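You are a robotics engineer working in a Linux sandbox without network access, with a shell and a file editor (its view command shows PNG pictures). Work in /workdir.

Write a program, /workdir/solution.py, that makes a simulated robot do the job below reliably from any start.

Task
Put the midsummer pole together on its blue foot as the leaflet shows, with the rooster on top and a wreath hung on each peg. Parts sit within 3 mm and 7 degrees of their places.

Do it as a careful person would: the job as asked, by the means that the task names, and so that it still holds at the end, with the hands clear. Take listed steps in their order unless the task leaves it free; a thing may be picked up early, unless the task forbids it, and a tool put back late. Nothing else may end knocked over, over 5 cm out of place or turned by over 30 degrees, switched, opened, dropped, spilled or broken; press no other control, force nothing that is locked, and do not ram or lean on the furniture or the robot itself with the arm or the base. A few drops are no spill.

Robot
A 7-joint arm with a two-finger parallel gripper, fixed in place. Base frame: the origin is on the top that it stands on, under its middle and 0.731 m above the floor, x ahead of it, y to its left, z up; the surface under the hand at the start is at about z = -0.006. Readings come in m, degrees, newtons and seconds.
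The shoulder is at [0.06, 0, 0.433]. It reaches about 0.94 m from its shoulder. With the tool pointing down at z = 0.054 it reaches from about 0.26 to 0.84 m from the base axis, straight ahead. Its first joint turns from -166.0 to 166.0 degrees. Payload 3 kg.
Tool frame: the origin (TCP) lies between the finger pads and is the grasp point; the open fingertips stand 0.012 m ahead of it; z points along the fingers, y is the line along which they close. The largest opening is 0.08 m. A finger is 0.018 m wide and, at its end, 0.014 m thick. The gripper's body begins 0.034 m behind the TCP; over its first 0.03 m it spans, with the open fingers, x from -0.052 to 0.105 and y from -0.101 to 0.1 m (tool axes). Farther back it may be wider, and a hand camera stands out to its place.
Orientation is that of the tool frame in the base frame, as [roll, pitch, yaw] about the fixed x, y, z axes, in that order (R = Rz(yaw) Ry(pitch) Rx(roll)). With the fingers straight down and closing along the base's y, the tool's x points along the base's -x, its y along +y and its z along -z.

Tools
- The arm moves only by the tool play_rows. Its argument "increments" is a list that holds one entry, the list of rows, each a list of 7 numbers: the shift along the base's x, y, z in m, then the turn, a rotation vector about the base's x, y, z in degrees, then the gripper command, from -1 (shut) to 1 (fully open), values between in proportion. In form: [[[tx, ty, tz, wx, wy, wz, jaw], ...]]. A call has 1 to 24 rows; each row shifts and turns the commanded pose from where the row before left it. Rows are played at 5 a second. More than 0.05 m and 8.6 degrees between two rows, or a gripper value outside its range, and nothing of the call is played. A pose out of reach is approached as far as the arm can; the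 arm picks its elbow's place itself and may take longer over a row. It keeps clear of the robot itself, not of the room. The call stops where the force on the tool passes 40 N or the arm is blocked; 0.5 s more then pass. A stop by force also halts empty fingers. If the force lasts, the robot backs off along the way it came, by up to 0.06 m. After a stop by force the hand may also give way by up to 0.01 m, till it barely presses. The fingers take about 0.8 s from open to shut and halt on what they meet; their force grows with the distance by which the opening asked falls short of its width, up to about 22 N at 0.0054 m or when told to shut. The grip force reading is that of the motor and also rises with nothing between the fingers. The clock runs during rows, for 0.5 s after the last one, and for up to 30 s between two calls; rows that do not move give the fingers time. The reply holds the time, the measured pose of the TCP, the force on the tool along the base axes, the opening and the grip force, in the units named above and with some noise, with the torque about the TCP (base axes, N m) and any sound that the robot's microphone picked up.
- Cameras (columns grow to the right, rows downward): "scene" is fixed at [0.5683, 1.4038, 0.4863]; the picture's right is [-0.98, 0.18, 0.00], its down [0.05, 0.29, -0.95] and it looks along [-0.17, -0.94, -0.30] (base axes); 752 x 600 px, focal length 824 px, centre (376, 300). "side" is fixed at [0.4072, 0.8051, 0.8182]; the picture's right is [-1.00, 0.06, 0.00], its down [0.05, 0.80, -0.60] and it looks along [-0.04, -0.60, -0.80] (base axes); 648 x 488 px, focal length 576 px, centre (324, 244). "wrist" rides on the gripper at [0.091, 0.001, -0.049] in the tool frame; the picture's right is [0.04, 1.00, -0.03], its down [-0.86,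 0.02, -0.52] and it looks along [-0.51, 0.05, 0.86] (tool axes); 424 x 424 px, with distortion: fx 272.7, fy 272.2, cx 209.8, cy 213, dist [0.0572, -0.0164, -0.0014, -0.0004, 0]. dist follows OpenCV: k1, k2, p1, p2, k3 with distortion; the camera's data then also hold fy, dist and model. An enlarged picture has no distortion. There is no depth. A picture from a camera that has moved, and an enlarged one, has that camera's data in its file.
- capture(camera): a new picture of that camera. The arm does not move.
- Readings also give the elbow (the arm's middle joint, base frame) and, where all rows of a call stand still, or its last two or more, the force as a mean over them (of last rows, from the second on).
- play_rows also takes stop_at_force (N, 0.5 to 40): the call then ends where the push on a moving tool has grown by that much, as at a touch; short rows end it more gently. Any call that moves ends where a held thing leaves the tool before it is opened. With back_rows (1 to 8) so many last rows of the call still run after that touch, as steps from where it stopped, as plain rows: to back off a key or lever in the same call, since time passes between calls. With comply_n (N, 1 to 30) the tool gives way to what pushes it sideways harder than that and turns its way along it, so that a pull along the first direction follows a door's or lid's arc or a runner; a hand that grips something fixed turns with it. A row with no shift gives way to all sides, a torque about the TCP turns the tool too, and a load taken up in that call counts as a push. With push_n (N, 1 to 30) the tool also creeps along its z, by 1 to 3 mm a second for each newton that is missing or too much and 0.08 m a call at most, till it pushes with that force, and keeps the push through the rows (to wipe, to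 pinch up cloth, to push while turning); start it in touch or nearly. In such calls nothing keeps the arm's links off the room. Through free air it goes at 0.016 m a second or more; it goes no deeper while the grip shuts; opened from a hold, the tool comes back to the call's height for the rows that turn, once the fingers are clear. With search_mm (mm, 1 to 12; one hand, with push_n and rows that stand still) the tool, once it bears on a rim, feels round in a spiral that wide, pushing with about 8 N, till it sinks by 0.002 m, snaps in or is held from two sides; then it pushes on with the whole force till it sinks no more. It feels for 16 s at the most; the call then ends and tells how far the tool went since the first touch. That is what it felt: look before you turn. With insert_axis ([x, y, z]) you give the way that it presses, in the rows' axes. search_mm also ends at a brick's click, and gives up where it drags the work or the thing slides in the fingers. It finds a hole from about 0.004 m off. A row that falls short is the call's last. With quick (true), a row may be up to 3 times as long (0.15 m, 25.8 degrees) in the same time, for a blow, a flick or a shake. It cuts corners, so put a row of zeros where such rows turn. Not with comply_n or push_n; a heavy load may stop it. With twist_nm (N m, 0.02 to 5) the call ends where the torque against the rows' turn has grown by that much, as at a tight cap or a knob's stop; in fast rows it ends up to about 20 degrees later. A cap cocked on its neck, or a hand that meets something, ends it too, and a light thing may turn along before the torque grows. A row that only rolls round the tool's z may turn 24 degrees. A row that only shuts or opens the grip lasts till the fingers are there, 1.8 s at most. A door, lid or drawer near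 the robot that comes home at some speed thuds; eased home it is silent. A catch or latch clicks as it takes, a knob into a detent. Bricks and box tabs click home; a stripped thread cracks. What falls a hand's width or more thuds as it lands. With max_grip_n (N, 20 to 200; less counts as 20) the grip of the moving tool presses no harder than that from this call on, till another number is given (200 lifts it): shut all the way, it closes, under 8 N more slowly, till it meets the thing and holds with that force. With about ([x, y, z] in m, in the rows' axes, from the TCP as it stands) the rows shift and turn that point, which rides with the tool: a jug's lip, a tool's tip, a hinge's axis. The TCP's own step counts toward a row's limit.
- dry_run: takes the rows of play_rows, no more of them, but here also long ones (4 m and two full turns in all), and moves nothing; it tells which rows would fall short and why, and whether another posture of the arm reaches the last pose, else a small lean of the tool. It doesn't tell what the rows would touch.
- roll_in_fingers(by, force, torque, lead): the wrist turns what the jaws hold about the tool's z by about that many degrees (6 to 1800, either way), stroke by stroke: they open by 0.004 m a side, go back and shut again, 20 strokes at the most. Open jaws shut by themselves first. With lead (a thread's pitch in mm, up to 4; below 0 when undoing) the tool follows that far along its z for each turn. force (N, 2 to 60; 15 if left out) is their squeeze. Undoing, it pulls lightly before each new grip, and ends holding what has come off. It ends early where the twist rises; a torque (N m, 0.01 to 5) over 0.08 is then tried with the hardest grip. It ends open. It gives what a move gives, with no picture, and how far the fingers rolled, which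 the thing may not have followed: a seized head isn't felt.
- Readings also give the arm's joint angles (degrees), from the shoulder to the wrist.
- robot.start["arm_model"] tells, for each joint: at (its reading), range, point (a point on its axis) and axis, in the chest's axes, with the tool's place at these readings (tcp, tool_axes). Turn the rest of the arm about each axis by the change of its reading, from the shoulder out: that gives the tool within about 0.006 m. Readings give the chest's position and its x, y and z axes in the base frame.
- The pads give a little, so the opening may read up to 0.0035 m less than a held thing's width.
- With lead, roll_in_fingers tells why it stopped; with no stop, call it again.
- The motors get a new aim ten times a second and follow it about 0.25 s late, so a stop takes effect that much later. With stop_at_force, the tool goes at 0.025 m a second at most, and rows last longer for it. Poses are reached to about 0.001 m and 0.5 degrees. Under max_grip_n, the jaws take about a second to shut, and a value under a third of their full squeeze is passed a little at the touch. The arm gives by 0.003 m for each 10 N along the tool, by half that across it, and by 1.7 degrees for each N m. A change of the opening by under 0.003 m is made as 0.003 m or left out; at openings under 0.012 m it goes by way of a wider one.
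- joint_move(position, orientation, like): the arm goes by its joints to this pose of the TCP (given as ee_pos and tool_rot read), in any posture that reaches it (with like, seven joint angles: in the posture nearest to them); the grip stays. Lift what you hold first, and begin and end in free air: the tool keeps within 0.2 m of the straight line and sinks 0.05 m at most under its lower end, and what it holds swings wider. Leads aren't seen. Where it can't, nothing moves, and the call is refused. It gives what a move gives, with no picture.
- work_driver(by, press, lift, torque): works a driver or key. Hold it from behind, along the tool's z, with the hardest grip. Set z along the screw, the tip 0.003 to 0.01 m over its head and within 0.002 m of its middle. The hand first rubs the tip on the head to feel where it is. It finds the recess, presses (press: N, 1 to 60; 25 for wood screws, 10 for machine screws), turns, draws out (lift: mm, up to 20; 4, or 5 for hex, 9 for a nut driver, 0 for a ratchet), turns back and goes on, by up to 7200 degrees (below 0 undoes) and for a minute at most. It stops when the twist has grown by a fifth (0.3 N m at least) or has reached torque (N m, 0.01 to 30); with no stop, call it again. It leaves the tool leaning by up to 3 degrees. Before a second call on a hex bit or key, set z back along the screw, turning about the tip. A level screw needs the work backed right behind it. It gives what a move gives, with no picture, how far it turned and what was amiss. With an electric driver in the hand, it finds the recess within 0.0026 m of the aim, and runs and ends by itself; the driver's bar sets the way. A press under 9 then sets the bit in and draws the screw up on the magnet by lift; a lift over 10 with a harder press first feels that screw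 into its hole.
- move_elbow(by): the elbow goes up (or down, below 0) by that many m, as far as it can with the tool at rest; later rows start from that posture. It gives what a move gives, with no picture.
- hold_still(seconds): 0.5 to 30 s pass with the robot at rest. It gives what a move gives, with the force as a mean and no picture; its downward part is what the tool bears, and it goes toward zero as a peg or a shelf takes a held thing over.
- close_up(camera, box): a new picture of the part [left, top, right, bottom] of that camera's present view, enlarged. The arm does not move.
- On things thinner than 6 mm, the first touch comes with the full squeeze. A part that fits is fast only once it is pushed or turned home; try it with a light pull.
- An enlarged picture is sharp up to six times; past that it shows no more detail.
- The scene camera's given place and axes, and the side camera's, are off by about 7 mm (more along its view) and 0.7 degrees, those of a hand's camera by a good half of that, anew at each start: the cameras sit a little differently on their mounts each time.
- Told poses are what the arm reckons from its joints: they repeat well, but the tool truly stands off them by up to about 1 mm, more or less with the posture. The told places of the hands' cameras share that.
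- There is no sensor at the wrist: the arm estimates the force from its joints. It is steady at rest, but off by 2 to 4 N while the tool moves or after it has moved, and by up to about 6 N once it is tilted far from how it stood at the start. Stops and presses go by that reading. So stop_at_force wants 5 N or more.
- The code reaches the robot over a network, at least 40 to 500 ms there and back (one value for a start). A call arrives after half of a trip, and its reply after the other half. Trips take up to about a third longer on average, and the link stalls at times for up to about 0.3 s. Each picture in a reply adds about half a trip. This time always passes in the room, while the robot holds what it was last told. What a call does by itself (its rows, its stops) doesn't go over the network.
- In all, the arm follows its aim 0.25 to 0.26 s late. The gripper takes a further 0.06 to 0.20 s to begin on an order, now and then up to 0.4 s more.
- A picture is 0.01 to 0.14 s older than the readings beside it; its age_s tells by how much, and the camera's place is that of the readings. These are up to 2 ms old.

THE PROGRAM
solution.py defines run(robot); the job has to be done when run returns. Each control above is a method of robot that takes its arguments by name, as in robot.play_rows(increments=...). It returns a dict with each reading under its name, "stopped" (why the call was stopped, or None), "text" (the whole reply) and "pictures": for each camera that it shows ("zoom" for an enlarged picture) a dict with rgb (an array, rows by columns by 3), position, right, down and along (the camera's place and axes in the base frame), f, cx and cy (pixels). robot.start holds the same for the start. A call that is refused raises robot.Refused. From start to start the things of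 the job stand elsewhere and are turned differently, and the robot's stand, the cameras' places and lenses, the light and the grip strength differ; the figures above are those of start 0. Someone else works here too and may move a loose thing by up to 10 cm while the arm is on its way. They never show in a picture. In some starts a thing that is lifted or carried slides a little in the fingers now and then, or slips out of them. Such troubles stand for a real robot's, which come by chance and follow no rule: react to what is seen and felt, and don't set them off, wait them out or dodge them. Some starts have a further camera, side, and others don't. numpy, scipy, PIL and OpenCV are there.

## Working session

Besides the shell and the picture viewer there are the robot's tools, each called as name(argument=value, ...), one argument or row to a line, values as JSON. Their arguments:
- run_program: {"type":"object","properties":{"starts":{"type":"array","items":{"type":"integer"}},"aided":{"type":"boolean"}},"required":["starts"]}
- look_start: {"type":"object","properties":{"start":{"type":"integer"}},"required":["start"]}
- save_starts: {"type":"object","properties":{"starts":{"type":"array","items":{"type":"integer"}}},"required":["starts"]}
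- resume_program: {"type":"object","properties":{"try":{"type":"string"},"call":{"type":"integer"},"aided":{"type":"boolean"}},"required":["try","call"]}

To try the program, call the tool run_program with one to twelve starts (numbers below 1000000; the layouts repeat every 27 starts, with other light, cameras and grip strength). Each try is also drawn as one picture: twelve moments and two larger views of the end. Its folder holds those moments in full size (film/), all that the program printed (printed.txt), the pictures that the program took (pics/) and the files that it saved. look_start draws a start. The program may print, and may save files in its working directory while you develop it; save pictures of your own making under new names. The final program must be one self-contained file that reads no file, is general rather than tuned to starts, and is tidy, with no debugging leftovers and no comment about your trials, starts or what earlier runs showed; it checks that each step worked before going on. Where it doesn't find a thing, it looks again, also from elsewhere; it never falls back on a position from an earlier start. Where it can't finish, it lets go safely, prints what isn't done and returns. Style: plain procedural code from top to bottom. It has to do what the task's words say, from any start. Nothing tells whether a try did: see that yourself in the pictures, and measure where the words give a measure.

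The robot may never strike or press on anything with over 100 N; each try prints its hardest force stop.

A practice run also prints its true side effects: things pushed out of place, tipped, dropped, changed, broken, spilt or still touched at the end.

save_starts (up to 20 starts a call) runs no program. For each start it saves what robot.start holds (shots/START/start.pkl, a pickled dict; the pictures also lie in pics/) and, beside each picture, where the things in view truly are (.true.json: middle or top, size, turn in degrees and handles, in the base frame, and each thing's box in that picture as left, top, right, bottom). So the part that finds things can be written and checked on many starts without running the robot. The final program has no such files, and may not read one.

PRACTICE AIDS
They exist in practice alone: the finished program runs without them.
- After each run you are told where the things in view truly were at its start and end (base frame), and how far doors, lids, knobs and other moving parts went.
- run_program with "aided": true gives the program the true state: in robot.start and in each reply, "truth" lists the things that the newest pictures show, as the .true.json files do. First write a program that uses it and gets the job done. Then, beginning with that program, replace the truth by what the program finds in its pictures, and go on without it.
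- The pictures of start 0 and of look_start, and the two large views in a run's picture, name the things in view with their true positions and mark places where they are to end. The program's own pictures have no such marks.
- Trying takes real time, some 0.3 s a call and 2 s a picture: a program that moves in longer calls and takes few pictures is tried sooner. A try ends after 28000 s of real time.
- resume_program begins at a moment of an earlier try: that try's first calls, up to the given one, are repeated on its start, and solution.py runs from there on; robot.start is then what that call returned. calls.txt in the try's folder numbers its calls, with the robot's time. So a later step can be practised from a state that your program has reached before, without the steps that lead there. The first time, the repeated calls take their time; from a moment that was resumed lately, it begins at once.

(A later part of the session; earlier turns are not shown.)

```bash
cd /workdir && cat src/d_look.py src/e_survey.py
```

```text
# ---------------------------------------------------------------- looking

def told_pose(picture):
    pose = frame(picture["position"])
    pose[:3, :3] = Rotation.from_matrix(np.c_[picture["right"], picture["down"], picture["along"]]).as_matrix()
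    return pose


def take_view(w, camera, points=None, margin=0.006):
    """A picture without distortion: of all that the camera sees, or enlarged round some points."""
    first = w["robot"].start["pictures"][camera]
    size = np.array(first["rgb"].shape[1::-1])
    low, high = np.zeros(2), size
    if points is not None:
        told = tool_pose(w) @ w["mount"] if camera == "wrist" else told_pose(first)
        local = carry(inverse(told @ w["fixes"][camera]), points)
        flat = np.clip(local[:, :2] / np.maximum(local[:, 2:], 0.01), -1, 1)
        flat *= 1 + first.get("dist", [0])[0] * (flat ** 2).sum(1, keepdims=True)
        spots = np.clip(flat * first["f"] + (first["cx"], first["cy"]), 0, size)
        extent = np.ptp(spots, axis=0) + 2 * margin * first["f"] / max(np.median(local[:, 2]), 0.05)
        half = size * np.clip((extent / size).max(), 1 / 6, 1) / 2
        middle = np.clip((spots.min(0) + spots.max(0)) / 2, half, size - half)
        low, high = middle - half, middle + half
    picture = w["robot"].close_up(camera=camera, box=[int(round(v)) for v in (*low, *high)])["pictures"]["zoom"]
    told = told_pose(picture)
    return {"camera": camera, "rgb": np.asarray(picture["rgb"]), "f": picture["f"], "told": told,
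            "centre": np.array([picture["cx"], picture["cy"]]) - 0.5, "clock": w["reading"]["clock"],
            "tool": told @ inverse(w["mount"]) if camera == "wrist" else tool_pose(w),
            "hand": [solid("plain", block(*box)) for box in hand_boxes(w["reading"]["width"])
                     [:FINGERS if camera == "wrist" else None]]}


def eye(w, view):
    """The pose that takes base coordinates to those of the view's camera."""
    return inverse(view["told"] @ w["fixes"][view["camera"]])


def with_others(w, view, name):
    """The view, with everything that may hide the named part."""
    bodies = [(view["hand"], view["tool"]), ([STAND], np.eye(4))]
    for other, pose in w["poses"].items():
        if other != name:
            bodies.append((SOLIDS[kind_of(other)], view["tool"] @ w["grip"] if other == w["held"] else pose))
    return {**view, "kind": kind_of(name), "others": [(solids, eye(w, view) @ pose) for solids, pose in bodies]}


def unhidden(bodies, points):
    """Which points are in plain sight of a camera at the origin."""
    clear = np.ones(len(points), bool)
    for solids, pose in bodies:
        origin, rays = inverse(pose)[:3, 3], points @ pose[:3, :3]
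        for piece in solids:
            if piece["planes"] is not None:
                clear &= ray_entry(piece, origin, rays) > 0.99
    return clear


def measure(w, name, pose, views, spread, reaches=(4, 2, 1, 1)):
    """Refine a part's pose on the views; returns it and how well it fits each of them.

    spread is how far it may shift (mm) and turn (degrees) along the axes of the base.
    The arm's readings are slightly off in each posture, so older views may shift a little.
    """
    pivot = frame(middle_of(name, pose))
    rest = inverse(pivot) @ pose
    older = sorted({view["clock"] for view in views})[:-1]
    views = [{**with_others(w, view, name), "pivot": eye(w, view) @ pivot} for view in views]

    def placed(x, view):
        seen = view["pivot"] @ frame(x[:3] * MM, x[3:6]) @ rest
        if view["clock"] in older:
            seen[:3, 3] += x[6:].reshape(-1, 3)[older.index(view["clock"])] * MM
        return seen

    x, shares = fit_outline(views, placed, [*spread, *[0.4] * 3 * len(older)], reaches)
    return pivot @ frame(x[:3] * MM, x[3:6]) @ rest, shares


def pointing(heading, tilt):
    """The hand turned downward, with its camera toward the heading and raised by the tilt."""
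    return about("z", heading) @ about("x", 180) @ about("y", tilt)


def aimed(w, spot, heading, tilt, distance):
    """The tool's pose at which the hand's camera has the spot in view from that distance."""
    tool = pointing(heading, tilt)
    return frame(spot - carry(tool @ w["mount"], np.array([0, -0.15, 1]) * distance)) @ tool


def go_and_face(w, name, target, distance, avoid=()):
    """Take the hand's camera to where it sees the target points, and not as in the given views."""
    points, middle, here = thinned(obstacles(w), 6 * MM), target.mean(0), np.array(w["reading"]["joint angles"])
    bodies = [([STAND], np.eye(4))] + [(SOLIDS[kind_of(other)], pose) for other, pose in w["poses"].items()
                                      if other not in (name, w["held"])]
    found = []
    for farther in (0, 0.05, 0.11, 0.18):
        for heading, tilt in product(range(0, 360, 30), (0, -15, 20, 40)):
            tool = aimed(w, middle, heading, tilt, distance + farther)
            joints = posture(w, tool) if tool[2, 3] > w["ground"] + 0.095 else None
            if joints is None or room(w, tool, joints, points) < 0.025:
                continue
            camera = inverse(tool @ w["mount"])
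            seen = unhidden([(solids, camera @ pose) for solids, pose in bodies],
                            carry(camera, target[::len(target) // 12 + 1])).mean()
            repeated = sum(max(0, 1 - np.linalg.norm(camera[2, :3] - eye(w, view)[2, :3]) / 0.6) for view in avoid)
            found.append((np.abs(joints - here).max() / 150 + abs(tilt) / 25 + 15 * farther + 8 * (1 - seen)
                          + 60 * overreach(w, tool) + 5 * repeated, tool))
        if found and min(cost for cost, _ in found) < 1.5 + 15 * farther:
            break
    for _, tool in sorted(found, key=lambda entry: entry[0])[:4]:
        if route_to(w, tool):
            return travel(w, tool)
    raise Trouble("there is no place to look from")


# ---------------------------------------------------------------- finding the parts

COLOUR = {"foot": BLUE, "rooster": GOLD}
CELL = 1.5 * MM


def coloured_spots(w, colour, views, centre, radius):
    """Places on the desk where the views show something of that colour."""
    ticks = np.arange(-radius, radius, 0.004)
    grid = np.stack(np.meshgrid(centre[0] + ticks, centre[1] + ticks), axis=-1)
    best = np.zeros(grid.shape[:2], np.float32)
    grain, heights = (8, [0.018]) if colour == BLUE else (2, [0.008, 0.028, 0.05])
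    for height in heights:
        points = np.dstack([grid, np.full(best.shape, w["ground"] + height)])
        total, count = np.zeros_like(best), np.zeros_like(best)
        for view in views:
            spots = pixels(view, carry(eye(w, view), points)).astype(np.float32)
            total += cv2.remap(colour_maps(view["rgb"])[..., colour], spots, None, cv2.INTER_LINEAR)
            count += in_picture(view, spots)
        agreed = (total / np.maximum(count, min(2, len(views)))) ** 2
        spot, surround = (cv2.GaussianBlur(agreed, (0, 0), size) for size in (grain, 5 * grain))
        best = np.maximum(best, spot - 0.7 * surround)
    best = cv2.GaussianBlur(best, (0, 0), 0.75 * grain)
    reach = np.linalg.norm(grid - SHOULDER, axis=2)
    peaks = (best == cv2.dilate(best, np.ones((11, 11)))) & (best > 0.03) & (reach > 0.12) & (reach < 0.88)
    return grid[peaks][np.argsort(-best[peaks])][:30]


def coloured_core(kind):
    """The pieces of a part that have its telling colour, and their middle."""
    pieces = [piece["points"] for piece in SOLIDS[kind] if PAINTS[piece["paint"]][0] == COLOUR.get(kind, GREEN)]
    return pieces, np.vstack(pieces).mean(0)


def match_near(w, kind, turns, spot, views):
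    """The resting pose near a spot whose silhouette stands out best in the part's colour."""
    colour, (pieces, core) = COLOUR.get(kind, GREEN), coloured_core(kind)
    half = int(np.linalg.norm(np.vstack(pieces) - core, axis=1).max() * 1.15 / CELL) + 5
    shifts = np.array(list(product(np.arange(-20, 21) * CELL, np.arange(-20, 21) * CELL, [0])))
    height = w["ground"] + carry(turns[0], core)[2] - skin_of(kind, turns[0])[:, 2].min()
    middle, patches = np.r_[spot, height], []
    for view in views:
        camera = eye(w, view)
        local = carry(camera, middle)
        if in_picture(view, pixels(view, local)) and unhidden(
                [(view["hand"], camera @ view["tool"]), ([STAND], camera)], local[None])[0]:
            scale, origin = local[2] / view["f"] / CELL, pixels(view, local)
            warp = np.c_[np.eye(2) * scale, half + 30 - origin * scale]
            patch = cv2.warpAffine(cv2.GaussianBlur(view["rgb"], (0, 0), 0.35 / scale), warp, (2 * half + 61,) * 2)
            lookup = np.round((pixels(view, carry(camera, middle + shifts)) - origin) * scale).astype(int)
            patches.append((view, camera, scale, origin, colour_maps(patch)[..., colour], np.clip(lookup + 30, 0, 60)))
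    best = (0.0, np.eye(4))
    for turn in turns if patches else []:
        pose, scores = frame(middle - carry(turn, core)) @ turn, []
        for view, camera, scale, origin, patch, lookup in patches:
            mask = np.zeros((2 * half + 1,) * 2, np.float32)
            for points in pieces:
                spots = (pixels(view, carry(camera @ pose, points)) - origin) * scale + half
                cv2.fillConvexPoly(mask, cv2.convexHull(np.round(spots * 16).astype(np.int32)), 1, cv2.LINE_8, 4)
            rim = cv2.dilate(mask, np.ones((7, 7))) - mask
            pattern = mask / max(mask.sum(), 1) - rim / max(rim.sum(), 1)
            scores.append(cv2.matchTemplate(patch, pattern, cv2.TM_CCORR)[lookup[:, 1], lookup[:, 0]])
        scores = np.sum(scores, axis=0) / max(len(scores), min(2, len(views)))
        if scores.max() > best[0]:
            best = (scores.max(), frame(shifts[scores.argmax()]) @ pose)
    return best


def candidates(w, kind, views, spots, rests):
    """Likely poses of a kind of part near the spots, with their scores, the best first."""
    found = []
    for spot, (tilt, period) in product(spots, rests):
        stride = 90 if period == 90 and kind != "foot" else 10 if kind == "crossbar" else 15
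        turns = [about("z", angle) @ tilt for angle in range(0, 180 if kind == "crossbar" else period, stride)]
        score, pose = match_near(w, kind, turns, spot, views)
        if score > 0.15:
            turns = [about("z", angle) @ frame(-pose[:3, 3]) @ pose for angle in (-8, -4, 0, 4, 8)]
            found.append(match_near(w, kind, turns, carry(pose, coloured_core(kind)[1])[:2], views))
    return sorted(found, key=lambda entry: -entry[0])


def look_down(w, spot, heading, tilt):
    """A wide picture of the desk round a spot; the heading counts from the arm's direction."""
    azimuth = np.degrees(np.arctan2(*(spot - SHOULDER)[::-1]))
    travel(w, above(w, aimed(w, np.r_[spot, w["ground"] + 0.015], azimuth + heading, tilt, 0.35), 0.24))
    return take_view(w, "wrist")


def likely_feet(w, views, centre=SHOULDER, radius=0.85):
    """Poses at which the views seem to show the foot, with their scores, the best first."""
    found = []
    for score, pose in candidates(w, "foot", views, coloured_spots(w, BLUE, views, centre, radius), RESTS["foot"])[:5]:
        pose, shares = measure(w, "foot", pose, views, (10, 10, 3, 0.1, 0.1, 8), (8, 5, 3, 3))
        found.append((score * shares.max(), pose))
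    return sorted(found, key=lambda entry: -entry[0])


def find_foot(w):
    """Look with the hand's camera where the fixed one hints at the foot, then all round."""
    hints = [pose[:2, 3] for _, pose in likely_feet(w, [take_view(w, "scene")])[:2]]
    round_about = [SHOULDER + about("z", angle)[:2, 0] * 0.45 for angle in (0, 40, 80, -40, -80)]
    for spot in hints + round_about:
        w["strip"] = (spot, spot)
        try:
            found = likely_feet(w, [look_down(w, spot, 180, 5)])
        except Trouble:
            continue
        if found and found[0][0] > 0.35:
            w["poses"]["foot"] = found[0][1]
            return
    raise Trouble("the foot was not found")


def calibrate(w, views):
    """Fit the foot's pose, and how the hand's camera truly sits, to views from several sides."""
    foot = w["poses"]["foot"]
    views = [{**with_others(w, view, "foot"), "number": number} for number, view in enumerate(views)]

    def placed(x, view):
        slack = frame(x[10:].reshape(-1, 3)[view["number"]] * MM)
        return inverse(view["told"] @ frame(x[4:7] * MM, x[7:10])) @ slack @ foot @ frame(x[:3] * MM, UP * x[3])

    spread = [10, 10, 10, 5, 3, 3, 5, 0.5, 0.5, 0.5] + [0.2] * 3 * len(views)
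    x, shares = fit_outline(views, placed, spread, (20, 12, 8, 4, 2, 1, 1))
    if len(views) < 3 or shares.min() < 0.45:
        raise Trouble("the pictures of the foot disagree")
    w["fixes"]["wrist"] = frame(x[4:7] * MM, x[7:10])
    w["poses"]["foot"] = foot @ frame(x[:3] * MM, UP * x[3])
    w["ground"] = w["poses"]["foot"][2, 3]


def align_scene(w):
    """Correct the fixed camera's pose by where it sees the foot."""
    foot = w["poses"]["foot"]
    view = with_others(w, take_view(w, "scene", skin_of("foot", foot), 0.04), "foot")
    x, shares = fit_outline([view], lambda x, view: inverse(frame(x[:3] * MM, x[3:])) @ eye(w, view) @ foot,
                            (7, 7, 12, 0.7, 0.7, 0.7), (35, 25, 15, 8, 4, 2, 1.5, 1.5))
    w["fixes"]["scene"] = frame(x[:3] * MM, x[3:])
    w["cameras"] = ["scene", "wrist"] if shares[0] > 0.4 else ["wrist"]


def desk_map(w, views, height):
    """The desk round the foot as if seen from straight above, and the place of each pixel."""
    ticks = np.arange(-230, 231) * 0.002
    places = np.dstack(np.meshgrid(ticks, ticks, height)) + w["poses"]["foot"][:3, 3]
    layers, count = [], 0
    for view in views:
        local = carry(eye(w, view), places)
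        spots = pixels(view, local).astype(np.float32)
        seen = in_picture(view, spots)
        seen[seen] = unhidden([(view["hand"], eye(w, view) @ view["tool"])], local[seen])
        layers.append(np.where(seen[..., None], cv2.remap(view["rgb"], spots, None, cv2.INTER_LINEAR), 255))
        count = count + seen
    picture = np.take_along_axis(np.sort(layers, axis=0), count[None, ..., None] // 2, axis=0)[0]
    picture[count == 0] = np.median(picture[count > 0], axis=0)
    return picture.astype(np.float32), places


def find_board(w, views):
    """The rectangle round the foot that stands out most from the desk."""
    picture = cv2.resize(desk_map(w, views, 0)[0], (231, 231), interpolation=cv2.INTER_AREA)
    sizes = [tuple(int(half / 0.004) * 2 + 1 + grown for half in BOARD_HALF) for grown in (-6, 0, 6)]
    best = 0
    for angle in range(180):
        aligned = cv2.warpAffine(picture, cv2.getRotationMatrix2D((115, 115), angle, 1), (231, 231))
        sums = [cv2.boxFilter(aligned, -1, size, normalize=False)[85:146, 65:166] for size in sizes]
        inside, outside = np.diff(sums, axis=0) / np.diff(np.prod(sizes, axis=1))[:, None, None, None]
        contrast = np.linalg.norm(inside - outside, axis=2)
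        if contrast.max() > best:
            best, (row, column) = contrast.max(), np.unravel_index(contrast.argmax(), contrast.shape)
            w["board"] = frame(w["poses"]["foot"][:3, 3]) @ about("z", angle) @ at(4 * (column - 50), 4 * (row - 30), 0)
    w["strip"] = carry(w["board"], [(-0.27, 0, 0), (0.27, 0, 0)])[:, :2]


def inside_board(w, points):
    """How far points lie inside the board's edge."""
    return (BOARD_HALF - np.abs(carry(inverse(w["board"]), points)[..., :2])).min(-1)


def find_leaflet(w, views):
    """Mark the leaflet, which leans back from the brightest long edge beside the board."""
    picture, places = desk_map(w, views, -BOARD_THICKNESS)
    whiteness = cv2.GaussianBlur(picture.min(2), (0, 0), 3)
    band = np.array(list(product(range(-200, 201, 20), (-30, -10, 10, 30), [0]))) * MM

    def contrast(pose):
        column, row = np.clip((carry(pose, band) - places[0, 0])[:, :2] / 0.002, 0, len(picture) - 1).astype(int).T
        return whiteness[row, column] @ np.sign(band[:, 1])

    edge = max((w["board"] @ about("z", side) @ at(x, y, 0) @ about("z", angle) for side, x, y, angle
                in product((0, 180), range(-140, 141, 20), range(160, 341, 10), range(-15, 16, 3))), key=contrast)
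    w["leaflet"] = carry(edge, [(x, z / 2, z) for x in np.linspace(-0.23, 0.23, 24) for z in np.linspace(0, 0.27, 16)])


def find_clutter(w, views):
    """Mark the low fittings of the board, and the tray beside it, as things to keep off."""
    picture, places = desk_map(w, views, 0.014)
    sharp = np.linalg.norm(cv2.morphologyEx(picture, cv2.MORPH_GRADIENT, np.ones((3, 3))), axis=2) > 75
    spots = places[sharp & (inside_board(w, places) > 0.015)]
    parts = cKDTree(np.vstack([skin_of(name, pose)[:, :2] for name, pose in w["poses"].items()]))
    spots = spots[parts.query(spots[:, :2])[0] > 0.012]
    w["fittings"] = np.vstack([spots + UP * rise for rise in (-0.006, 0.006)])
    picture, places = desk_map(w, views, 0.04)
    blue = cv2.morphologyEx(colour_maps(picture)[..., BLUE], cv2.MORPH_OPEN, np.ones((9, 9))) > 0.7
    w["tray"] = places[::4, ::4][(blue & (inside_board(w, places) < -0.015))[::4, ::4]]


def has_fallen(w, name):
    """Whether a loose part, or its twin, has been in the hand before."""
    return any(kind_of(other) == kind_of(name) and other not in w["stack"] for other in w["picked"])


def recognise(w, views):
    """Find in wide views the parts that are not yet on the foot; tells whether all are there."""
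    order = ("crossbar", "pole", "spire", "first wreath", "second wreath", "garland", "rooster")
    loose = sorted([name for name in order if name not in w["stack"]], key=lambda name: has_fallen(w, name))
    w["poses"] = {name: w["poses"][name] for name in w["stack"]}
    spots = {colour: coloured_spots(w, colour, views, w["board"][:2, 3], 0.48) for colour in (GREEN, GOLD)}
    calm = not any(has_fallen(w, name) for name in loose)
    for least, upright in ((0.55, True), (0.55, calm), (0.3, True), (0.3, False), (0.18, False)):
        for name in [name for name in loose if name not in w["poses"]]:
            kind = kind_of(name)
            taken = cKDTree(np.vstack([skin_of(other, pose) for other, pose in w["poses"].items()]))
            free = [spot for spot in spots[COLOUR.get(kind, GREEN)] if inside_board(w, np.r_[spot, 0]) > -0.2
                    and taken.query(np.r_[spot, w["ground"] + 0.01])[0] > 0.012][:12]
            rests = RESTS[kind][:1 if upright and not has_fallen(w, name) else None]
            for score, pose in candidates(w, kind, views, free, rests)[:3]:
                overlap = np.mean(taken.query(skin_of(name, pose))[0] < 0.003)
                if score > least and overlap < (0.1 if least > 0.2 else 0.25):
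                    w["poses"][name] = pose
                    break
    return all(name in w["poses"] for name in loose)


def move_stack(w, motion):
    for name in w["stack"]:
        w["poses"][name] = motion @ w["poses"][name]


def follow_foot(w, views):
    """If the foot has been moved, move with it all that stands on it."""
    old = w["poses"]["foot"]
    for score, pose in likely_feet(w, views, old[:2, 3], 0.18)[:1]:
        new = min(pose @ QUARTERS, key=lambda pose: apart(pose, old)[1])
        if score > 0.2 and not within(new, old, 4, 3):
            move_stack(w, new @ inverse(old))


def take_stock(w, views=()):
    """Look over the board for the loose parts, and round about it if one is missing."""
    views = list(views)
    for stations in ([(-190, 0), (190, 0)], [(0, 0), (-260, 100), (-260, -100), (260, -100), (260, 100)]):
        for x, y in stations:
            taken = []
            for _ in range(3 if y == 0 else 2):
                try:
                    go_and_face(w, None, carry(w["board"], [(x * MM, y * MM, 0.02)]), 0.33, taken)
                except Trouble:
                    break
                taken.append(take_view(w, "wrist"))
            views += taken
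        follow_foot(w, views)
        if not w["cameras"]:
            find_board(w, views)
            find_leaflet(w, views)
        if recognise(w, views):
            break
    find_clutter(w, views)


def get_bearings(w):
    """Find the foot, the board and the parts, and correct the poses of the cameras."""
    w["poses"] = {}
    glide(w, above(w, tool_pose(w), SAFE_HEIGHT), 0.03)
    find_foot(w)
    foot, wide, close = w["poses"]["foot"], [], []
    for heading, tilt in ((90, 25), (180, 40), (180, 5), (270, 25), (355, 5)):
        try:
            wide.append(look_down(w, foot[:2, 3], heading, tilt))
        except Trouble:
            continue
        close.append(take_view(w, "wrist", skin_of("foot", foot), 0.022))
    calibrate(w, close)
    find_board(w, wide)
    take_stock(w, wide)
    points, near = skin_of("foot", w["poses"]["foot"]), []
    for _ in range(4):
        go_and_face(w, "foot", points, 0.17, near)
        near.append(take_view(w, "wrist", points))
    calibrate(w, close + near)
    glide(w, above(w, tool_pose(w), 0.2), 0.03)
    align_scene(w)
```

```bash
cd /workdir && cat src/f_plan.py dev/hooks.py dev/drops.py dev/sub.py dev/lg.sh dev/env.py
```

```text
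# ---------------------------------------------------------------- choosing grips

# Where a part may be gripped: a frame whose y is the line of closing, the width (mm), a reluctance.
GRIPS = {
    "pole": [(at(0, 0, 143), 8.5, 0)] + [(about("z", angle) @ at(0, 0, z), width, 4) for angle in (0, 30, 60)
                                        for z, width in ((112, 12), (88, 12), (60, 18))],
    "garland": [(about("z", angle) @ at(0, 0, 4.5), 55, 0) for angle in range(0, 90, 18)],
    "crossbar": [(at(x, 0, 10), 18, abs(x) / 10) for x in (0, -20, 20, -36, 36)]
    + [(at(x, 0, 7.5) @ about("x", 90), 15, 4) for x in (-45, -22, 22, 45)],
    "spire": [(about("z", angle) @ at(0, 0, 36), 12, 0) for angle in (0, 30, 60)] + [(at(0, 0, 14), 18, 0)],
    "rooster": [(at(0, 0, 24), 12, 0), (at(10, 0, 32), 12, 2), (at(-12, 0, 31), 12, 2),
                (at(0, 0, 7) @ about("z", 90), 12, 8), (at(-0.6, 0, 31) @ about("y", -7) @ about("z", 90), 37.5, 8)],
    "wreath": [(at(22.1, 0, 0) @ about("x", 90), 9, 0), (at(22.1, 0, 0) @ about("z", 90), 9, 16), (np.eye(4), 53, 2)],
}
# Where on the pads the part may lie, and a reluctance.
BITES = [(at(0, 0, 4), 0), (at(0, 0, 8.5), 1), (at(-6, 0, 9.5), 2)]
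AWKWARD = 50  # the highest cost of a grip that is still tried


def released(width):
    """The opening at which a part of that width is let go."""
    return width + (0.014 if width > 0.04 else 0.007)


def holds_of(kind):
    """The poses of the tool, in a part's frame, at which only the pads touch it: at the grip, and once lifted.

    The two differ where a wreath is pinched askew, for it then swings flat between the pads.
    """
    holds = []
    turns = [about("y", angle) @ about("z", flip) for angle, flip in product(range(0, 360, 15), (0, 180))]
    for (place, width, reluctance), (bite, extra), turn in product(GRIPS[kind], BITES, turns):
        approach = turn @ inverse(bite)
        for skew in (0, -20, 20) if place is GRIPS["wreath"][0][0] else (0,):
            hold = place @ about("z", skew) @ approach
            fingers, body = hand_gaps(hold, width * MM, SKIN[kind])
            if fingers > -1.2 * MM and body > 4 * MM:
                holds.append((hold, place @ approach, width * MM, reluctance + extra + 0.4 * abs(skew)))
    return holds


HOLDS = {kind: holds_of(kind) for kind in GRIPS}


def seat_of(w, name):
    """The frame of the place where a part belongs."""
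    parent, place, _ = SEATS[name]
    return w["poses"][parent] @ place


def way_in(name):
    """The part's poses, in the frame of its seat, from just clear of it to where it is let go."""
    depth = SEATS[name][2]
    stages = [(0, 0, depth + 5), (0, 0, depth / 2), (0, 0, 0)] if depth else [(0, -23, 7), (0, 0, 7), (0, 0, 1.5)]
    return [at(*stage) @ RESTS[kind_of(name)][0][0] for stage in stages]


def clear_of_seat(name):
    return (at(0, 0, 15) if SEATS[name][2] else at(0, -15, 0)) @ way_in(name)[0]


def strain(w, stages, points, dread):
    """How awkward it is for the hand to pass through these poses and openings; infinite if it can't."""
    cost = 0
    for tool, opening in stages:
        fingers, body = hand_gaps(tool, opening, points)
        if fingers < 0.8 * MM or body < 3 * MM:
            return np.inf
        cost = max(cost, dread * max(0, 1 - fingers / 0.0065, 1 - body / 0.015) ** 2)
    postures = [posture(w, tool) for tool, _ in (stages[0], stages[-2], stages[-1])]
    if any(joints is None for joints in postures) or np.ptp(postures, axis=0).max() > 45:
        return np.inf
    gap = min(forearm_gap(w, joints, points) for joints in postures)
    failed = sum(max(0, 1 - np.dot(apart(stages[0][0], tried), (25, 1 / 60))) for tried in w["failed grips"])
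    return np.inf if gap < 0.004 else cost + max(0, 5 * (1 - gap / 0.02)) + 15 * failed


def lean_cost(tool):
    return 5 * (1 + tool[2, 2]) + 3 * abs(tool[2, 1])


def cheapest(options, full_cost, limit):
    """The best of (rough cost, tool) options under a limit; the full cost adds to the rough one."""
    best = (np.inf, None)
    for rough, tool in options:
        if rough >= min(best[0], limit):
            break
        best = min(best, (rough + full_cost(tool), tool), key=lambda entry: entry[0])
    return best


def ways_to_take(w, name, hold, width, floor):
    tools = w["poses"][name] @ ALIKE[kind_of(name)] @ hold
    heights = hand_heights(tools, width) - floor
    fit = (tools[:, 2, 2] < -0.45) & (heights[:, :FINGERS].min(1) > 0.4 * MM) & (heights[:, FINGERS:].min(1) > 6 * MM)
    return sorted([(lean_cost(tool), tool) for tool in tools[fit]], key=lambda entry: entry[0])


def ways_to_put(w, name, hold):
    scene = np.array(w["robot"].start["pictures"]["scene"]["along"])
    tools = seat_of(w, name) @ way_in(name)[-1] @ ALIKE[kind_of(name)] @ hold
    options = [(lean_cost(tool) + 0.5 * abs(tool[:3, 0] @ scene), tool) for tool in tools if tool[2, 2] < 0.1]
    return sorted(options, key=lambda entry: entry[0])


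def makeshift_puts(w, name, hold):
    """The rooster's pin is round: it can go on facing any way, and be turned with a second grip."""
    spins = range(30, 360, 30) if name == "rooster" else []
    return [(cost + 15, tool) for spin in spins for cost, tool in ways_to_put(w, name, about("z", spin) @ hold)]


def opening_for(tool, width, points):
    """How wide to open for a grip: less so where a neighbour stands close."""
    return width + np.clip(hand_gaps(tool, width, points)[0], 0.006, 0.014)


def strain_of_taking(w, tool, width, points):
    opening = opening_for(tool, width, points)
    crowded = np.clip(0.5 - min(hand_gaps(tool, opening, w["fittings"])) / 0.008, 0, 1)
    stages = [(frame(UP * rise) @ tool, opening) for rise in (0, 0.025, 0.05)]
    return 10 * crowded + 50 * overreach(w, tool) + strain(w, stages, points, 6)


def strain_of_putting(w, name, tool, width, points):
    if min(hand_gaps(tool, released(width), points[:300])) < 0 \
            or hand_heights(tool, width).min() < w["ground"] + 0.025:
        return np.inf
    seat, way = seat_of(w, name), way_in(name)
    leaving = [(tool @ at(0, 0, -back), released(width)) for back in (0, 20, 45)]
    coming = [(seat @ stage @ inverse(seat @ way[-1]) @ tool, width) for stage in (way[1], way[0], clear_of_seat(name))]
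    return 30 * overreach(w, tool) + strain(w, [*leaving[:2], *coming, leaving[2]], points, 20)


def nearest_first(points, pose):
    distances = np.linalg.norm(points - pose[:3, 3], axis=1)
    return points[np.argsort(distances)][:np.sum(distances < 0.33)]


def plan_grip(w, name, limit=AWKWARD):
    """The handiest grip with which a part can be both taken and put on."""
    here, there = (nearest_first(obstacles(w, but=name), pose) for pose in (w["poses"][name], seat_of(w, name)))
    floor, rough = skin_of(name, w["poses"][name])[:, 2].min(), []
    for hold, lifted, width, reluctance in HOLDS[kind_of(name)]:
        taking = ways_to_take(w, name, hold, width, floor)
        putting = ways_to_put(w, name, lifted) + makeshift_puts(w, name, lifted) if taking else []
        if putting:
            bound = reluctance + taking[0][0] + putting[0][0]
            rough.append((bound, reluctance, width, inverse(lifted) @ hold, taking, putting))
    best = {"cost": np.inf}
    for bound, reluctance, width, swivel, taking, putting in sorted(rough, key=lambda entry: entry[0]):
        if bound >= limit:
            break
        put_cost, put = cheapest(putting, lambda tool: strain_of_putting(w, name, tool, width, there),
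                                 limit - reluctance - taking[0][0])
        take_cost, take = cheapest(taking, lambda tool: strain_of_taking(w, tool, width, here),
                                   limit - reluctance - put_cost)
        if reluctance + take_cost + put_cost < limit:
            limit = reluctance + take_cost + put_cost
            best = {"cost": limit, "take": take, "put": put, "width": width, "swivel": swivel}
    return best


def plan_regrip(w, name):
    """The handiest hold, and its width, on a part that is on its seat."""
    seat, pose = seat_of(w, name) @ way_in(name)[-1], w["poses"][name]
    points = nearest_first(obstacles(w, but=name), seat)
    options = sorted([(reluctance + lean, (inverse(seat) @ tool, width))
                      for _, hold, width, reluctance in HOLDS[kind_of(name)]
                      for lean, tool in ways_to_put(w, name, hold)], key=lambda entry: entry[0])

    def full_cost(grip):
        stages = [(pose @ grip[0] @ at(0, 0, -back), grip[1] + 0.01) for back in (0, 20, 45)]
        return strain_of_putting(w, name, seat @ grip[0], grip[1], points) + strain(w, stages, points, 6)

    cost, grip = cheapest(options, full_cost, np.inf)
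    if cost == np.inf:
        raise Trouble(f"there is no way to grip the {name} again")
    return grip


def pinches(name, pose):
    """Rough grips that would lift a part, however it may turn between the pads, and their costs."""
    points, places = skin_of(name, pose), np.unique([place[:3, 3] for place, _, _ in GRIPS[kind_of(name)]], axis=0)
    places = np.vstack(around(places, 6)) if kind_of(name) == "wreath" else places
    places = carry(pose, thinned(places, 0.008))
    for place, heading, tilt, roll in product(places, range(0, 360, 15), range(-30, 46, 15), (0, -15, 15)):
        tool = frame(place) @ pointing(heading, tilt) @ about("x", roll) @ at(0, 0, -4)
        local = carry(inverse(tool), points)
        between = local[(np.abs(local[:, 0]) < 0.011) & (local[:, 2] < 0.014) & (np.abs(local[:, 1]) < 0.032), 1]
        if len(between) and np.ptp(between) < 0.06:
            tool = tool @ frame((0, (between.min() + between.max()) / 2, 0))
            rise = max(0, points[:, 2].min() + MM - hand_heights(tool, np.ptp(between) + 0.014).min())
            if rise < 8 * MM:
                yield lean_cost(tool) + 400 * np.ptp(between), frame(UP * rise) @ tool, np.ptp(between)


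def free_spots(w, points):
    """The roomiest place within easy reach on each half of the board."""
    taken = cKDTree(np.vstack([points, w["fittings"]])[:, :2])
    for side in (-1, 1):
        spots = carry(w["board"], np.array(list(product(range(60, 241, 20), range(-70, 71, 20), [0]))) * side * MM)
        yield spots[np.min([4 * taken.query(spots[:, :2])[0], np.linalg.norm(spots - w["poses"]["foot"][:3, 3], axis=1),
                            0.38 - np.abs(np.linalg.norm(spots[:, :2] - SHOULDER, axis=1) - 0.5)], axis=0).argmax()]


def plan_shift(w, name):
    """A pinch with which a part can be set down on a free spot, turned so that it can be put on from there."""
    pose, points = w["poses"][name], thinned(obstacles(w, but=name), 4 * MM)
    base = np.r_[middle_of(name, pose)[:2], skin_of(name, pose)[:, 2].min()]
    options = sorted([(cost + strain_of_taking(w, tool, width, points), (tool, width))
                      for cost, tool, width in pinches(name, pose)], key=lambda entry: entry[0])[:40]
    best = {"cost": np.inf}
    for spot, angle in product(free_spots(w, points), range(0, 360, 30)):
        shift = frame(spot, UP * angle) @ frame(-base)
        cost, grip = cheapest(options, lambda grip: strain_of_taking(w, shift @ grip[0], grip[1], points), best["cost"])
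        if cost < best["cost"]:
            shifted = {**w, "poses": {**w["poses"], name: shift @ pose}}
            cost += min(plan_grip(shifted, name, min(best["cost"] - cost, AWKWARD))["cost"], 2 * AWKWARD)
            if cost < best["cost"]:
                best = {"cost": cost, "take": grip[0], "width": grip[1], "shift": shift}
    return best


def rehearse(w, limit):
    """How awkward the steps would be that depend on which way the pegs face."""
    w, total = {**w, "poses": dict(w["poses"])}, 0
    for name in SEATS:
        if name in w["poses"] and name not in w["stack"]:
            total += min(plan_grip(w, name, min(limit - total, AWKWARD))["cost"], 2 * AWKWARD)
        w["poses"][name] = seat_of(w, name) @ way_in(name)[-1]
    return total


def choose_facing(w):
    """The foot's four sides are alike: let the pegs face the one that is handiest to work at."""
    foot, least = w["poses"]["foot"], np.inf
    for pose in sorted(foot @ QUARTERS, key=lambda pose: -pose[:2, 1] @ (foot[:2, 3] - SHOULDER)):
        cost = rehearse({**w, "poses": {**w["poses"], "foot": pose}}, least)
        if cost < least:
            least = cost
            move_stack(w, pose @ inverse(w["poses"]["foot"]))


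import pickle,time
np.set_printoptions(precision=2,suppress=True,linewidth=200)
NAMES={'pole foot':'foot','leafy pole':'pole','spoked garland':'garland','leafy crossbar':'crossbar','pole spire':'spire','gilt rooster':'rooster','flower wreath':'wreath'}
def truepose(t):
    k=NAMES[t['name']]; c=np.array(t['centre'])
    T=frame(c)@about('z',t['yaw'])
    if k=='wreath': return T@about('x',90)
    return T@at(*dict(foot=(0,0,-20),pole=(0,0,-81.5),garland=(0,0,-7),crossbar=(0,11,-7.5),spire=(0,0,-31.5),rooster=(0.7,0,-21))[k])
def trueposes(things):
    out={};ws=0
    for t in things:
        if t['name'] in NAMES:
            n=NAMES[t['name']]
            if n=='wreath': n=['first','second'][ws]+' wreath'; ws+=1
            out[n]=truepose(t)
    return out
import traceback
D=dict(log=[],w=None,stack=[],truth={},events=[])
def world_copy(w): return {k:(dict(v) if isinstance(v,dict) else list(v) if isinstance(v,list) else v) for k,v in w.items() if k not in('robot','reading')}|{'reading':{k:w['reading'][k] for k in('ee_pos','tool_rot','width','clock','joint angles')}}
def truth_now(w):
    if 'truth' not in w['robot'].start: return {}
    new=trueposes(w['robot'].capture(camera='scene')['truth'])
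    if 'first wreath' in new and 'second wreath' not in new: del new['first wreath']
    D['truth'].update(new); return D['truth']
def err(w,n):
    if n not in w['poses']: return 'unknown'
    P=tool_pose(w)@w['grip'] if n==w['held'] else w['poses'][n]; k=kind_of(n)
    c=[T for m,T in D['truth'].items() if kind_of(m)==k]
    if not c: return str(middle_of(n,P)*1000)
    T=min(c,key=lambda T:apart(T,P)[0]); T=min((T@a for a in ALIKE[k]),key=lambda T:apart(T,P)[1])
    return '%s %s'%(((middle_of(n,P)-middle_of(n,T))*1000).round(1),turn_between(T,P).round(1))
def wrap(fn,after=None,before=None):
    f=globals()[fn]
    def g(w,*a,**k):
        D['w']=w; D['stack'].append(fn+(':'+a[0] if a and isinstance(a[0],str) else '')); t=time.process_time()
        b=before(w,*a) if before else None
        try: r=f(w,*a,**k)
        finally: D['stack'].pop()
        if after: after(w,r,b,time.process_time()-t,*a)
        return r
    globals()[fn]=g
def _tv(w,v,b,t,*a):
    v['id']=len(D['log'])
    D['log'].append({**v,'rgb':cv2.imencode('.jpg',v['rgb'],[1,97,cv2.IMWRITE_JPEG_SAMPLING_FACTOR,0x111111])[1],'tag':'/'.join(D['stack']),'wide':len(a)<2})
wrap('take_view',_tv)
def event(fn):
    def b(w,*a):
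        a=[[v['id'] for v in x] if isinstance(x,list) and x and isinstance(x[0],dict) else {c:v['id'] for c,v in x.items()} if isinstance(x,dict) else x for x in a]
        D['events'].append((fn,world_copy(w),a,dict(D['truth']))); return world_copy(w)
    return b
def clk(w): return '[%.0f]'%w['reading']['clock']
def _gb(w,r,b,t):
    truth_now(w); print(clk(w),'bearings',w['cameras'],'fix',w['fixes']['wrist'][:3,3]*1000,turn_between(np.eye(4),w['fixes']['wrist']),'foot',err(w,'foot'),'cpu %.0f'%t)
wrap('get_bearings',_gb)
wrap('calibrate',None,event('calibrate'))
def _rec(w,r,b,t,*a):
    truth_now(w); print(clk(w),'recognise',r,'cpu %.0f'%t,' '.join(n[:3]+err(w,n).split(']')[0]+']' for n in w['poses']))
wrap('recognise',_rec,event('recognise'))
def _loc(w,r,b,t,n,*a):
    truth_now(w); print(clk(w),'locate',n,err(w,n),D['sh'],'up %.2f low %.1f'%(w['poses'][n][2,2],1000*(skin_of(n,w['poses'][n])[:,2].min()-w['ground'])),'cpu %.0f'%t)
wrap('locate',_loc)
def _rf(w,r,b,t,*a): D['sh']=r[1]
wrap('refit',_rf,event('refit')); wrap('fit_loose',_rf,event('fit_loose'))
def _la(w,r,b,t,n,*a):
    if D['sh'].min()<0.55: print(clk(w),'  again',err(w,n),D['sh'])
wrap('look_again',_la)
def desc(T): return 'h%d t%d'%((np.degrees(np.arctan2(T[0,1],-T[1,1]))-np.degrees(np.arctan2(T[1,3],T[0,3]-0.06)))%360, np.round(np.degrees(np.arctan2(T[2,0],-T[2,2]))))
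def _pg(w,r,b,t,n,*a):
    if 'choose_facing' not in D['stack'] and 'plan_shift:'+n not in D['stack']: print(clk(w),'  plan %.1f'%r['cost'],*((desc(r['take']),desc(r['put']),(inverse(w['poses'][n])@r['take'])[:3,3]*1000) if 'take' in r else ()),'cpu %.0f'%t)
wrap('plan_grip',_pg); wrap('choose_facing',lambda w,r,b,t:print('facing cpu %.0f'%t))
wrap('plan_shift',lambda w,r,b,t,n:print(clk(w),'  shift %.1f'%r['cost'],desc(r['take']) if 'take' in r else '','cpu %.0f'%t))
wrap('plan_regrip',lambda w,r,b,t,n:print(clk(w),'  regrip',desc(w['poses'][n]@r[0]),r[0][:3,3]*1000,'cpu %.0f'%t))
DROP=[]
def _pk(w,r,b,t,n,*a):
    truth_now(w); print(clk(w),'  picked, width %.1f'%(1000*w['held width']),err(w,n))
    if n in DROP:
        DROP.remove(n); rng=np.random.default_rng(int(w['reading']['clock']*1000))
        to=w['poses']['foot'][:3,3]-tool_pose(w)[:3,3]; to[2]=0
        for _ in range(10):
            T=frame(to*rng.uniform(0,0.3)+np.r_[rng.normal(0,0.015,2),rng.uniform(0,0.06)])@tool_pose(w)@frame(turn=rng.normal(0,12,3))
            if posture(w,T) is not None and room(w,T,posture(w,T),obstacles(w))>0.01: travel(w,T); break
        print('DROP',n); w['held']=None; set_opening(w,w['held width']+0.025); w['held']=n; set_opening(w,0); print('did not fall')
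wrap('pick',_pk)
def r1(v): return str(np.round(v,1)+0).replace('  ',' ')
def _fs(w,r,b,t,*a): D['ss']=' st%s%s'%(r1(D['x'][:10]),r[1])
wrap('fit_stack',_fs); wrap('sight_stack',None,event('sight_stack'))
_fo=fit_outline
def fit_outline(*a):
    r=_fo(*a); D.setdefault('fo',[]).append(r[1]); D['x']=r[0]; return r
def _sg(w,r,b,t,n,views):
    g0,g1=b['grip'],w['grip']; print(clk(w),'  e%d'%(len(D['events'])-1),'grip',r1((g1[:3,3]-g0[:3,3])*1000),r1(turn_between(g0,g1)),len(D['fo']),max(D['fo'],key=np.mean),D.pop('ss',''),'at',r1((inverse(seat_of(w,n))@tool_pose(w)@g1)[:3,3]*1000))
wrap('sight_grip',_sg,lambda w,*a:(D.update(fo=[]),event('sight_grip')(w,*a))[1])
def _in(w,r,b,t,n,*a):
    tr=truth_now(w); print(clk(w),'  e%d'%(len(D['events'])-1),'inspect',n,'err',err(w,n),' '.join('%s%s'%(m[:2],sh)+('%.1f/%.0f'%misplacement(w,m) if m!='foot' else '') for m,sh in r.items()))
    if tr: print('      true:',' '.join('%s%s%d'%(m[:2],((inverse(frame(tr['foot'][:3,3]-w['poses']['foot'][:3,3])@w['poses']['foot'])@tr[m])[:3,3]*1000).round(0).astype(int),turn_between(w['poses']['foot']@RESTS[kind_of(m)][0][0],tr[m])[2]) for m in tr if m!='foot' and (kind_of(m)==kind_of(n) or n=='second wreath')))
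wrap('inspect',_in,event('inspect')); wrap('line_up')
def _note(w,r):
    for k in r:
        if 'sound' in k or 'heard' in k: print('     SOUND',r['clock'],r[k])
    if r['stopped']: print('     stop',r['clock'],r['stopped'][:18] if 'changed' in r['stopped'] else r['stopped'],r['force'],r1((inverse(seat_of(w,w['held']))@pose_read(r)@w['grip'])[:3,3]*1000) if w['held'] else '')
wrap('note',None,_note)
_run=run
def run(robot):
    if 'truth' in robot.start: D['truth']=trueposes(robot.start['truth'])
    import io,contextlib,sys
    out=io.StringIO()
    with contextlib.redirect_stdout(out):
        try: _run(robot)
        except Exception: traceback.print_exc(file=sys.stdout)
    open('out.txt','w').write(out.getvalue())
    print('\n'.join(l for l in out.getvalue().splitlines() if (l[0] not in '[ ' and not l.startswith('facing')) or 'SOUND' in l))
    pickle.dump((D['log'],D['events']),open('log.pkl','wb'))
_run2=run
def run(robot):
    rng=np.random.default_rng(int(abs(np.sum(robot.start['ee_pos']))*1e4)+SEED)
    DROP.extend(rng.choice(PARTS,COUNT,replace=False).tolist()); print('drops:',DROP)
    _run2(robot)
def sub(f,a,b,n=1):
    s=open(f).read(); assert s.count(a)==n,(f,a,s.count(a)); open(f,'w').write(s.replace(a,b))
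A,B,C,L,E,P,G=['src/'+f+'.py' for f in 'a_geometry b_vision c_arm d_look e_survey f_plan g_work'.split()]; H='dev/hooks.py'
# usage: lg.sh run pattern [n]
sed -n "/$2/,\$p" runs/$1/out.txt | sed 's/ st\[[^]]*\]//; s/ga\[.*ro\[[^]]*\][^ ]*//; s/foo\[.*roo\[[^]]*\]//; s/cpu [0-9]*//; s/Trying again/T/; s/  */ /g' | cut -c1-150 | head -${3:-40}
import glob
for f in sorted(glob.glob('/workdir/src/*.py')): exec(compile(open(f).read(),f,'exec'))
import pickle,time,sys
from show import mont
np.set_printoptions(precision=2,suppress=True,linewidth=200)
def draw(view,kind,pose,im=None,k=2,col=(255,0,0)):
    s=outline(view,kind,pose,view.get('others',[]))
    if im is None: im=cv2.resize(view['rgb'],None,fx=k,fy=k,interpolation=cv2.INTER_CUBIC)
    for p in pixels(view,carry(pose,s[:,:3])): cv2.circle(im,tuple((((p+0.5)*k-0.5)*16).astype(int)),24,col,-1,cv2.LINE_AA,4)
    return im
import json,os
NAMES={'pole foot':'foot','leafy pole':'pole','spoked garland':'garland','leafy crossbar':'crossbar','pole spire':'spire','gilt rooster':'rooster','flower wreath':'wreath'}
def truepose(t):
    k=NAMES[t['name']]; c=np.array(t['centre'])
    T=frame(c)@about('z',t['yaw'])
    if k=='wreath': return T@about('x',90)
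    return T@at(*dict(foot=(0,0,-20),pole=(0,0,-81.5),garland=(0,0,-7),crossbar=(0,11,-7.5),spire=(0,0,-31.5),rooster=(0.7,0,-21))[k])
def trueposes(things):
    out={};ws=0
    for t in things:
        if t['name'] in NAMES:
            n=NAMES[t['name']]
            if n=='wreath': n=['first','second'][ws]+' wreath'; ws+=1
            out[n]=truepose(t)
    return out
def shot(s):
    st=pickle.load(open(f'shots/{s}/start.pkl','rb'))
    best={}
    for c in ('scene','side'):
        p=trueposes(json.load(open(f'shots/{s}/pics/000_{c}.true.json'))['things'])
        if len(p)>len(best): best=p
    return st,best
class Fake:
    class Refused(Exception): pass
    def __init__(s,st): s.start=st; s.T=pose_read(st); s.q=np.array(st['joint angles'],float); s.width=0.08; s.clock=0; s.n=0
    def read(s):
        s.clock+=1
        return {'ee_pos':s.T[:3,3].copy(),'tool_rot':Rotation.from_matrix(s.T[:3,:3]).as_euler('xyz',degrees=True),'joint angles':s.q.copy(),'width':s.width,'stopped':None,'clock':s.clock,'force':[0,0,0]}
    def joint_move(s,position,orientation,like):
        s.T=pose_read({'ee_pos':position,'tool_rot':orientation}); s.q=np.array(like); s.n+=1; return s.read()
def fake_world(s,poses=None):
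    st,tr=shot(s); r=Fake(st); tr=poses or tr
    w=dict(robot=r,reading=st,opening=0.08,held=None,grip=None,clutter=np.zeros((0,3)),poses=tr,ground=tr['foot'][2,3],mount=inverse(pose_read(st))@told_pose(st['pictures']['wrist']),fixes={c:np.eye(4) for c in st['pictures']})
    w.update({'leaflet':np.zeros((0,3)),'tray':np.zeros((0,3)),'touched':np.zeros((0,3)),'stack':['foot'],'failed grips':[],'fittings':np.zeros((0,3)),'chance':np.random.default_rng(0)})
    P=np.array([p[:2,3] for p in tr.values()]); m=P.mean(0); u=np.linalg.svd(P-m)[2][0]; q=(P-m)@u; w['strip']=(m+u*q.min(),m+u*q.max())
    return w
def put(w,T):
    r=w['robot']; r.T=T; r.q=posture(w,T); w['reading']=r.read()
def load(d):
    log,ev=pickle.load(open(glob.glob('runs/'+d+'/log.pkl')[0],'rb'))
    for v in log: v['rgb']=cv2.imdecode(v['rgb'],1)
    for e in ev:
        for k in ('leaflet','touched'): e[1].setdefault(k,np.zeros((0,3)))
        e[1].setdefault('tray',e[1].get('clutter'))
    return log,ev
def overlay(w,v):
    im=None
    for n in w['poses']:
        P=v['tool']@w['grip'] if n==w['held'] else w['poses'][n]
        im=draw(with_others(w,v,n),kind_of(n),eye(w,v)@P,im,col=(255,0,0) if n in w.get('stack',w.get('mounted')) else (255,0,255))
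    return im
```

```bash
cd /workdir && ls runs | tail -8; grep -n -B2 -A1 "stuck" runs/028_start2706/out.txt | cut -c1-170 | head -50; echo ----; grep -n -B3 -A1 "stuck" runs/028_start2704/out.txt | cut -c1-170
```

```text
026_start8
027_start2704
028_start2702
028_start2703
028_start2704
028_start2706
028_start2707
028_start2708
47-     stop 568.3 stopped in row 2:  [6.0, 2.3, 11.1] [ 70.1 148. -103.7]
48-     stop 569.3 stopped in row 2:  [3.2, -0.1, -2.8] [ 70.2 149.2 -103.9]
49:Trying again: the first wreath stuck when it was lifted.
50-[584] locate first wreath [269.06  76.58  25.09] [0.71 0.7 ] up 0.00 low -1.8 cpu 1
--
64-     stop 807.5 stopped in row 3:  [1.1, -0.1, 4.4] [ -61.4 237.1 -103.8]
65-     stop 808.7 stopped in row 3:  [1.7, 1.2, -1.8] [ -61.1 236.6 -105.1]
66:Trying again: the second wreath stuck when it was lifted.
67-[824] locate second wreath [201.    18.49  26.34] [0.7  0.71] up 0.00 low -0.5 cpu 1
--
73-[880]   shift 16.4 h190 t46 cpu 51
74-     stop 932.2 stopped in row 2:  [-0.3, 3.7, -4.5] [ -67.6 237.8 -107.9]
75:Trying again: the second wreath stuck when it was lifted.
76-[948] locate second wreath [199.46  17.58  26.17] [0.71 0.71] up 0.00 low -0.5 cpu 1
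77-[948]   plan 37.4 h197 t41 h264 t88 [-17.7   26.18  -3.25] cpu 12
78-     stop 980.9 stopped in row 2:  [0.5, 0.6, 0.4] [ -60.6 239.2 -105.6]
79:Trying again: the second wreath stuck when it was lifted.
80-[998] locate second wreath [202.4   21.1   25.23] [0.7  0.68] up -0.00 low -1.6 cpu 1
81-[998]   plan 25.2 h190 t30 h266 t88 [20.96 14.41  1.18] cpu 12
82-     stop 1033.8 stopped in row 3:  [1.1, -0.4, 5.3] [ -59.5 234.7 -104.2]
83:Trying again: the second wreath stuck when it was lifted.
84-[1055] locate second wreath [199.46  19.87  25.5 ] [0.72 0.69] up 0.01 low -1.3 cpu 1
--
89-[1120]   plan 29.9 h190 t32 h265 t88 [23.   18.19  2.52] cpu 12
90-     stop 1156.7 stopped in row 2:  [1.7, 2.3, 7.0] [ -58.4 237.2 -104.4]
91:Trying again: the second wreath stuck when it was lifted.
92-[1173] locate second wreath [200.38  21.3   25.34] [0.72 0.69] up 0.01 low -1.5 cpu 1
--
94-[1173]   shift 16.5 h192 t46 cpu 44
95-     stop 1225.5 stopped in row 2:  [-0.2, 2.6, -0.6] [ -64.6 236.9 -109.8]
96:Trying again: the second wreath stuck when it was lifted.
97-[1240] locate second wreath [198.51  23.67  23.72] [0.71 0.69] up -0.00 low -3.1 cpu 1
--
99-[1240]   shift 17.3 h191 t46 cpu 50
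100-     stop 1293.0 stopped in row 2:  [-1.1, 5.5, -0.1] [ -62.4 236.4 -110. ]
101:Trying again: the second wreath stuck when it was lifted.
102-[1311] locate second wreath [197.68  25.39  25.18] [0.73 0.71] up -0.00 low -1.6 cpu 1
--
104-[1311]   shift 17.4 h190 t46 cpu 50
105-     stop 1360.4 stopped in row 2:  [-1.5, 1.7, -0.2] [ -61.  236.7 -109.1]
106:Trying again: the second wreath stuck when it was lifted.
107-[1376] locate second wreath [196.5   27.22  24.03] [0.73 0.69] up -0.00 low -2.7 cpu 1
--
109-     stop 1402.7 stopped in row 14: [-0.9, 0.2, -0.3] 
110-     stop 1406.1 stopped in row 3:  [0.3, -2.7, 3.0] [ -50.4 236.2 -104.4]
111:Trying again: the second wreath stuck when it was lifted.
112-[1433] locate second wreath [199.15  27.51  26.85] [0.69 0.7 ] up 0.00 low 0.0 cpu 4
--
114-[1433]   shift 17.0 h189 t46 cpu 45
115-     stop 1484.1 stopped in row 2:  [-2.0, 1.8, -0.6] [ -58.8 234.8 -108.4]
----
3-[108] locate pole [ 137.57 -328.94   66.36] [0.82 0.85] up 1.00 low 0.2 cpu 1
4-[108]   plan 0.2 h167 t0 h251 t0 [ -0.  -0. 147.] cpu 0
5-     stop 124.9 stopped in row 2:  [1.0, 1.8, 1.8] [149. -44. -11.6]
6:Trying again: the pole stuck when it was lifted.
7-[137] locate pole [ 137.26 -328.73   66.32] [0.85 0.79] up 1.00 low 0.2 cpu 2
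```

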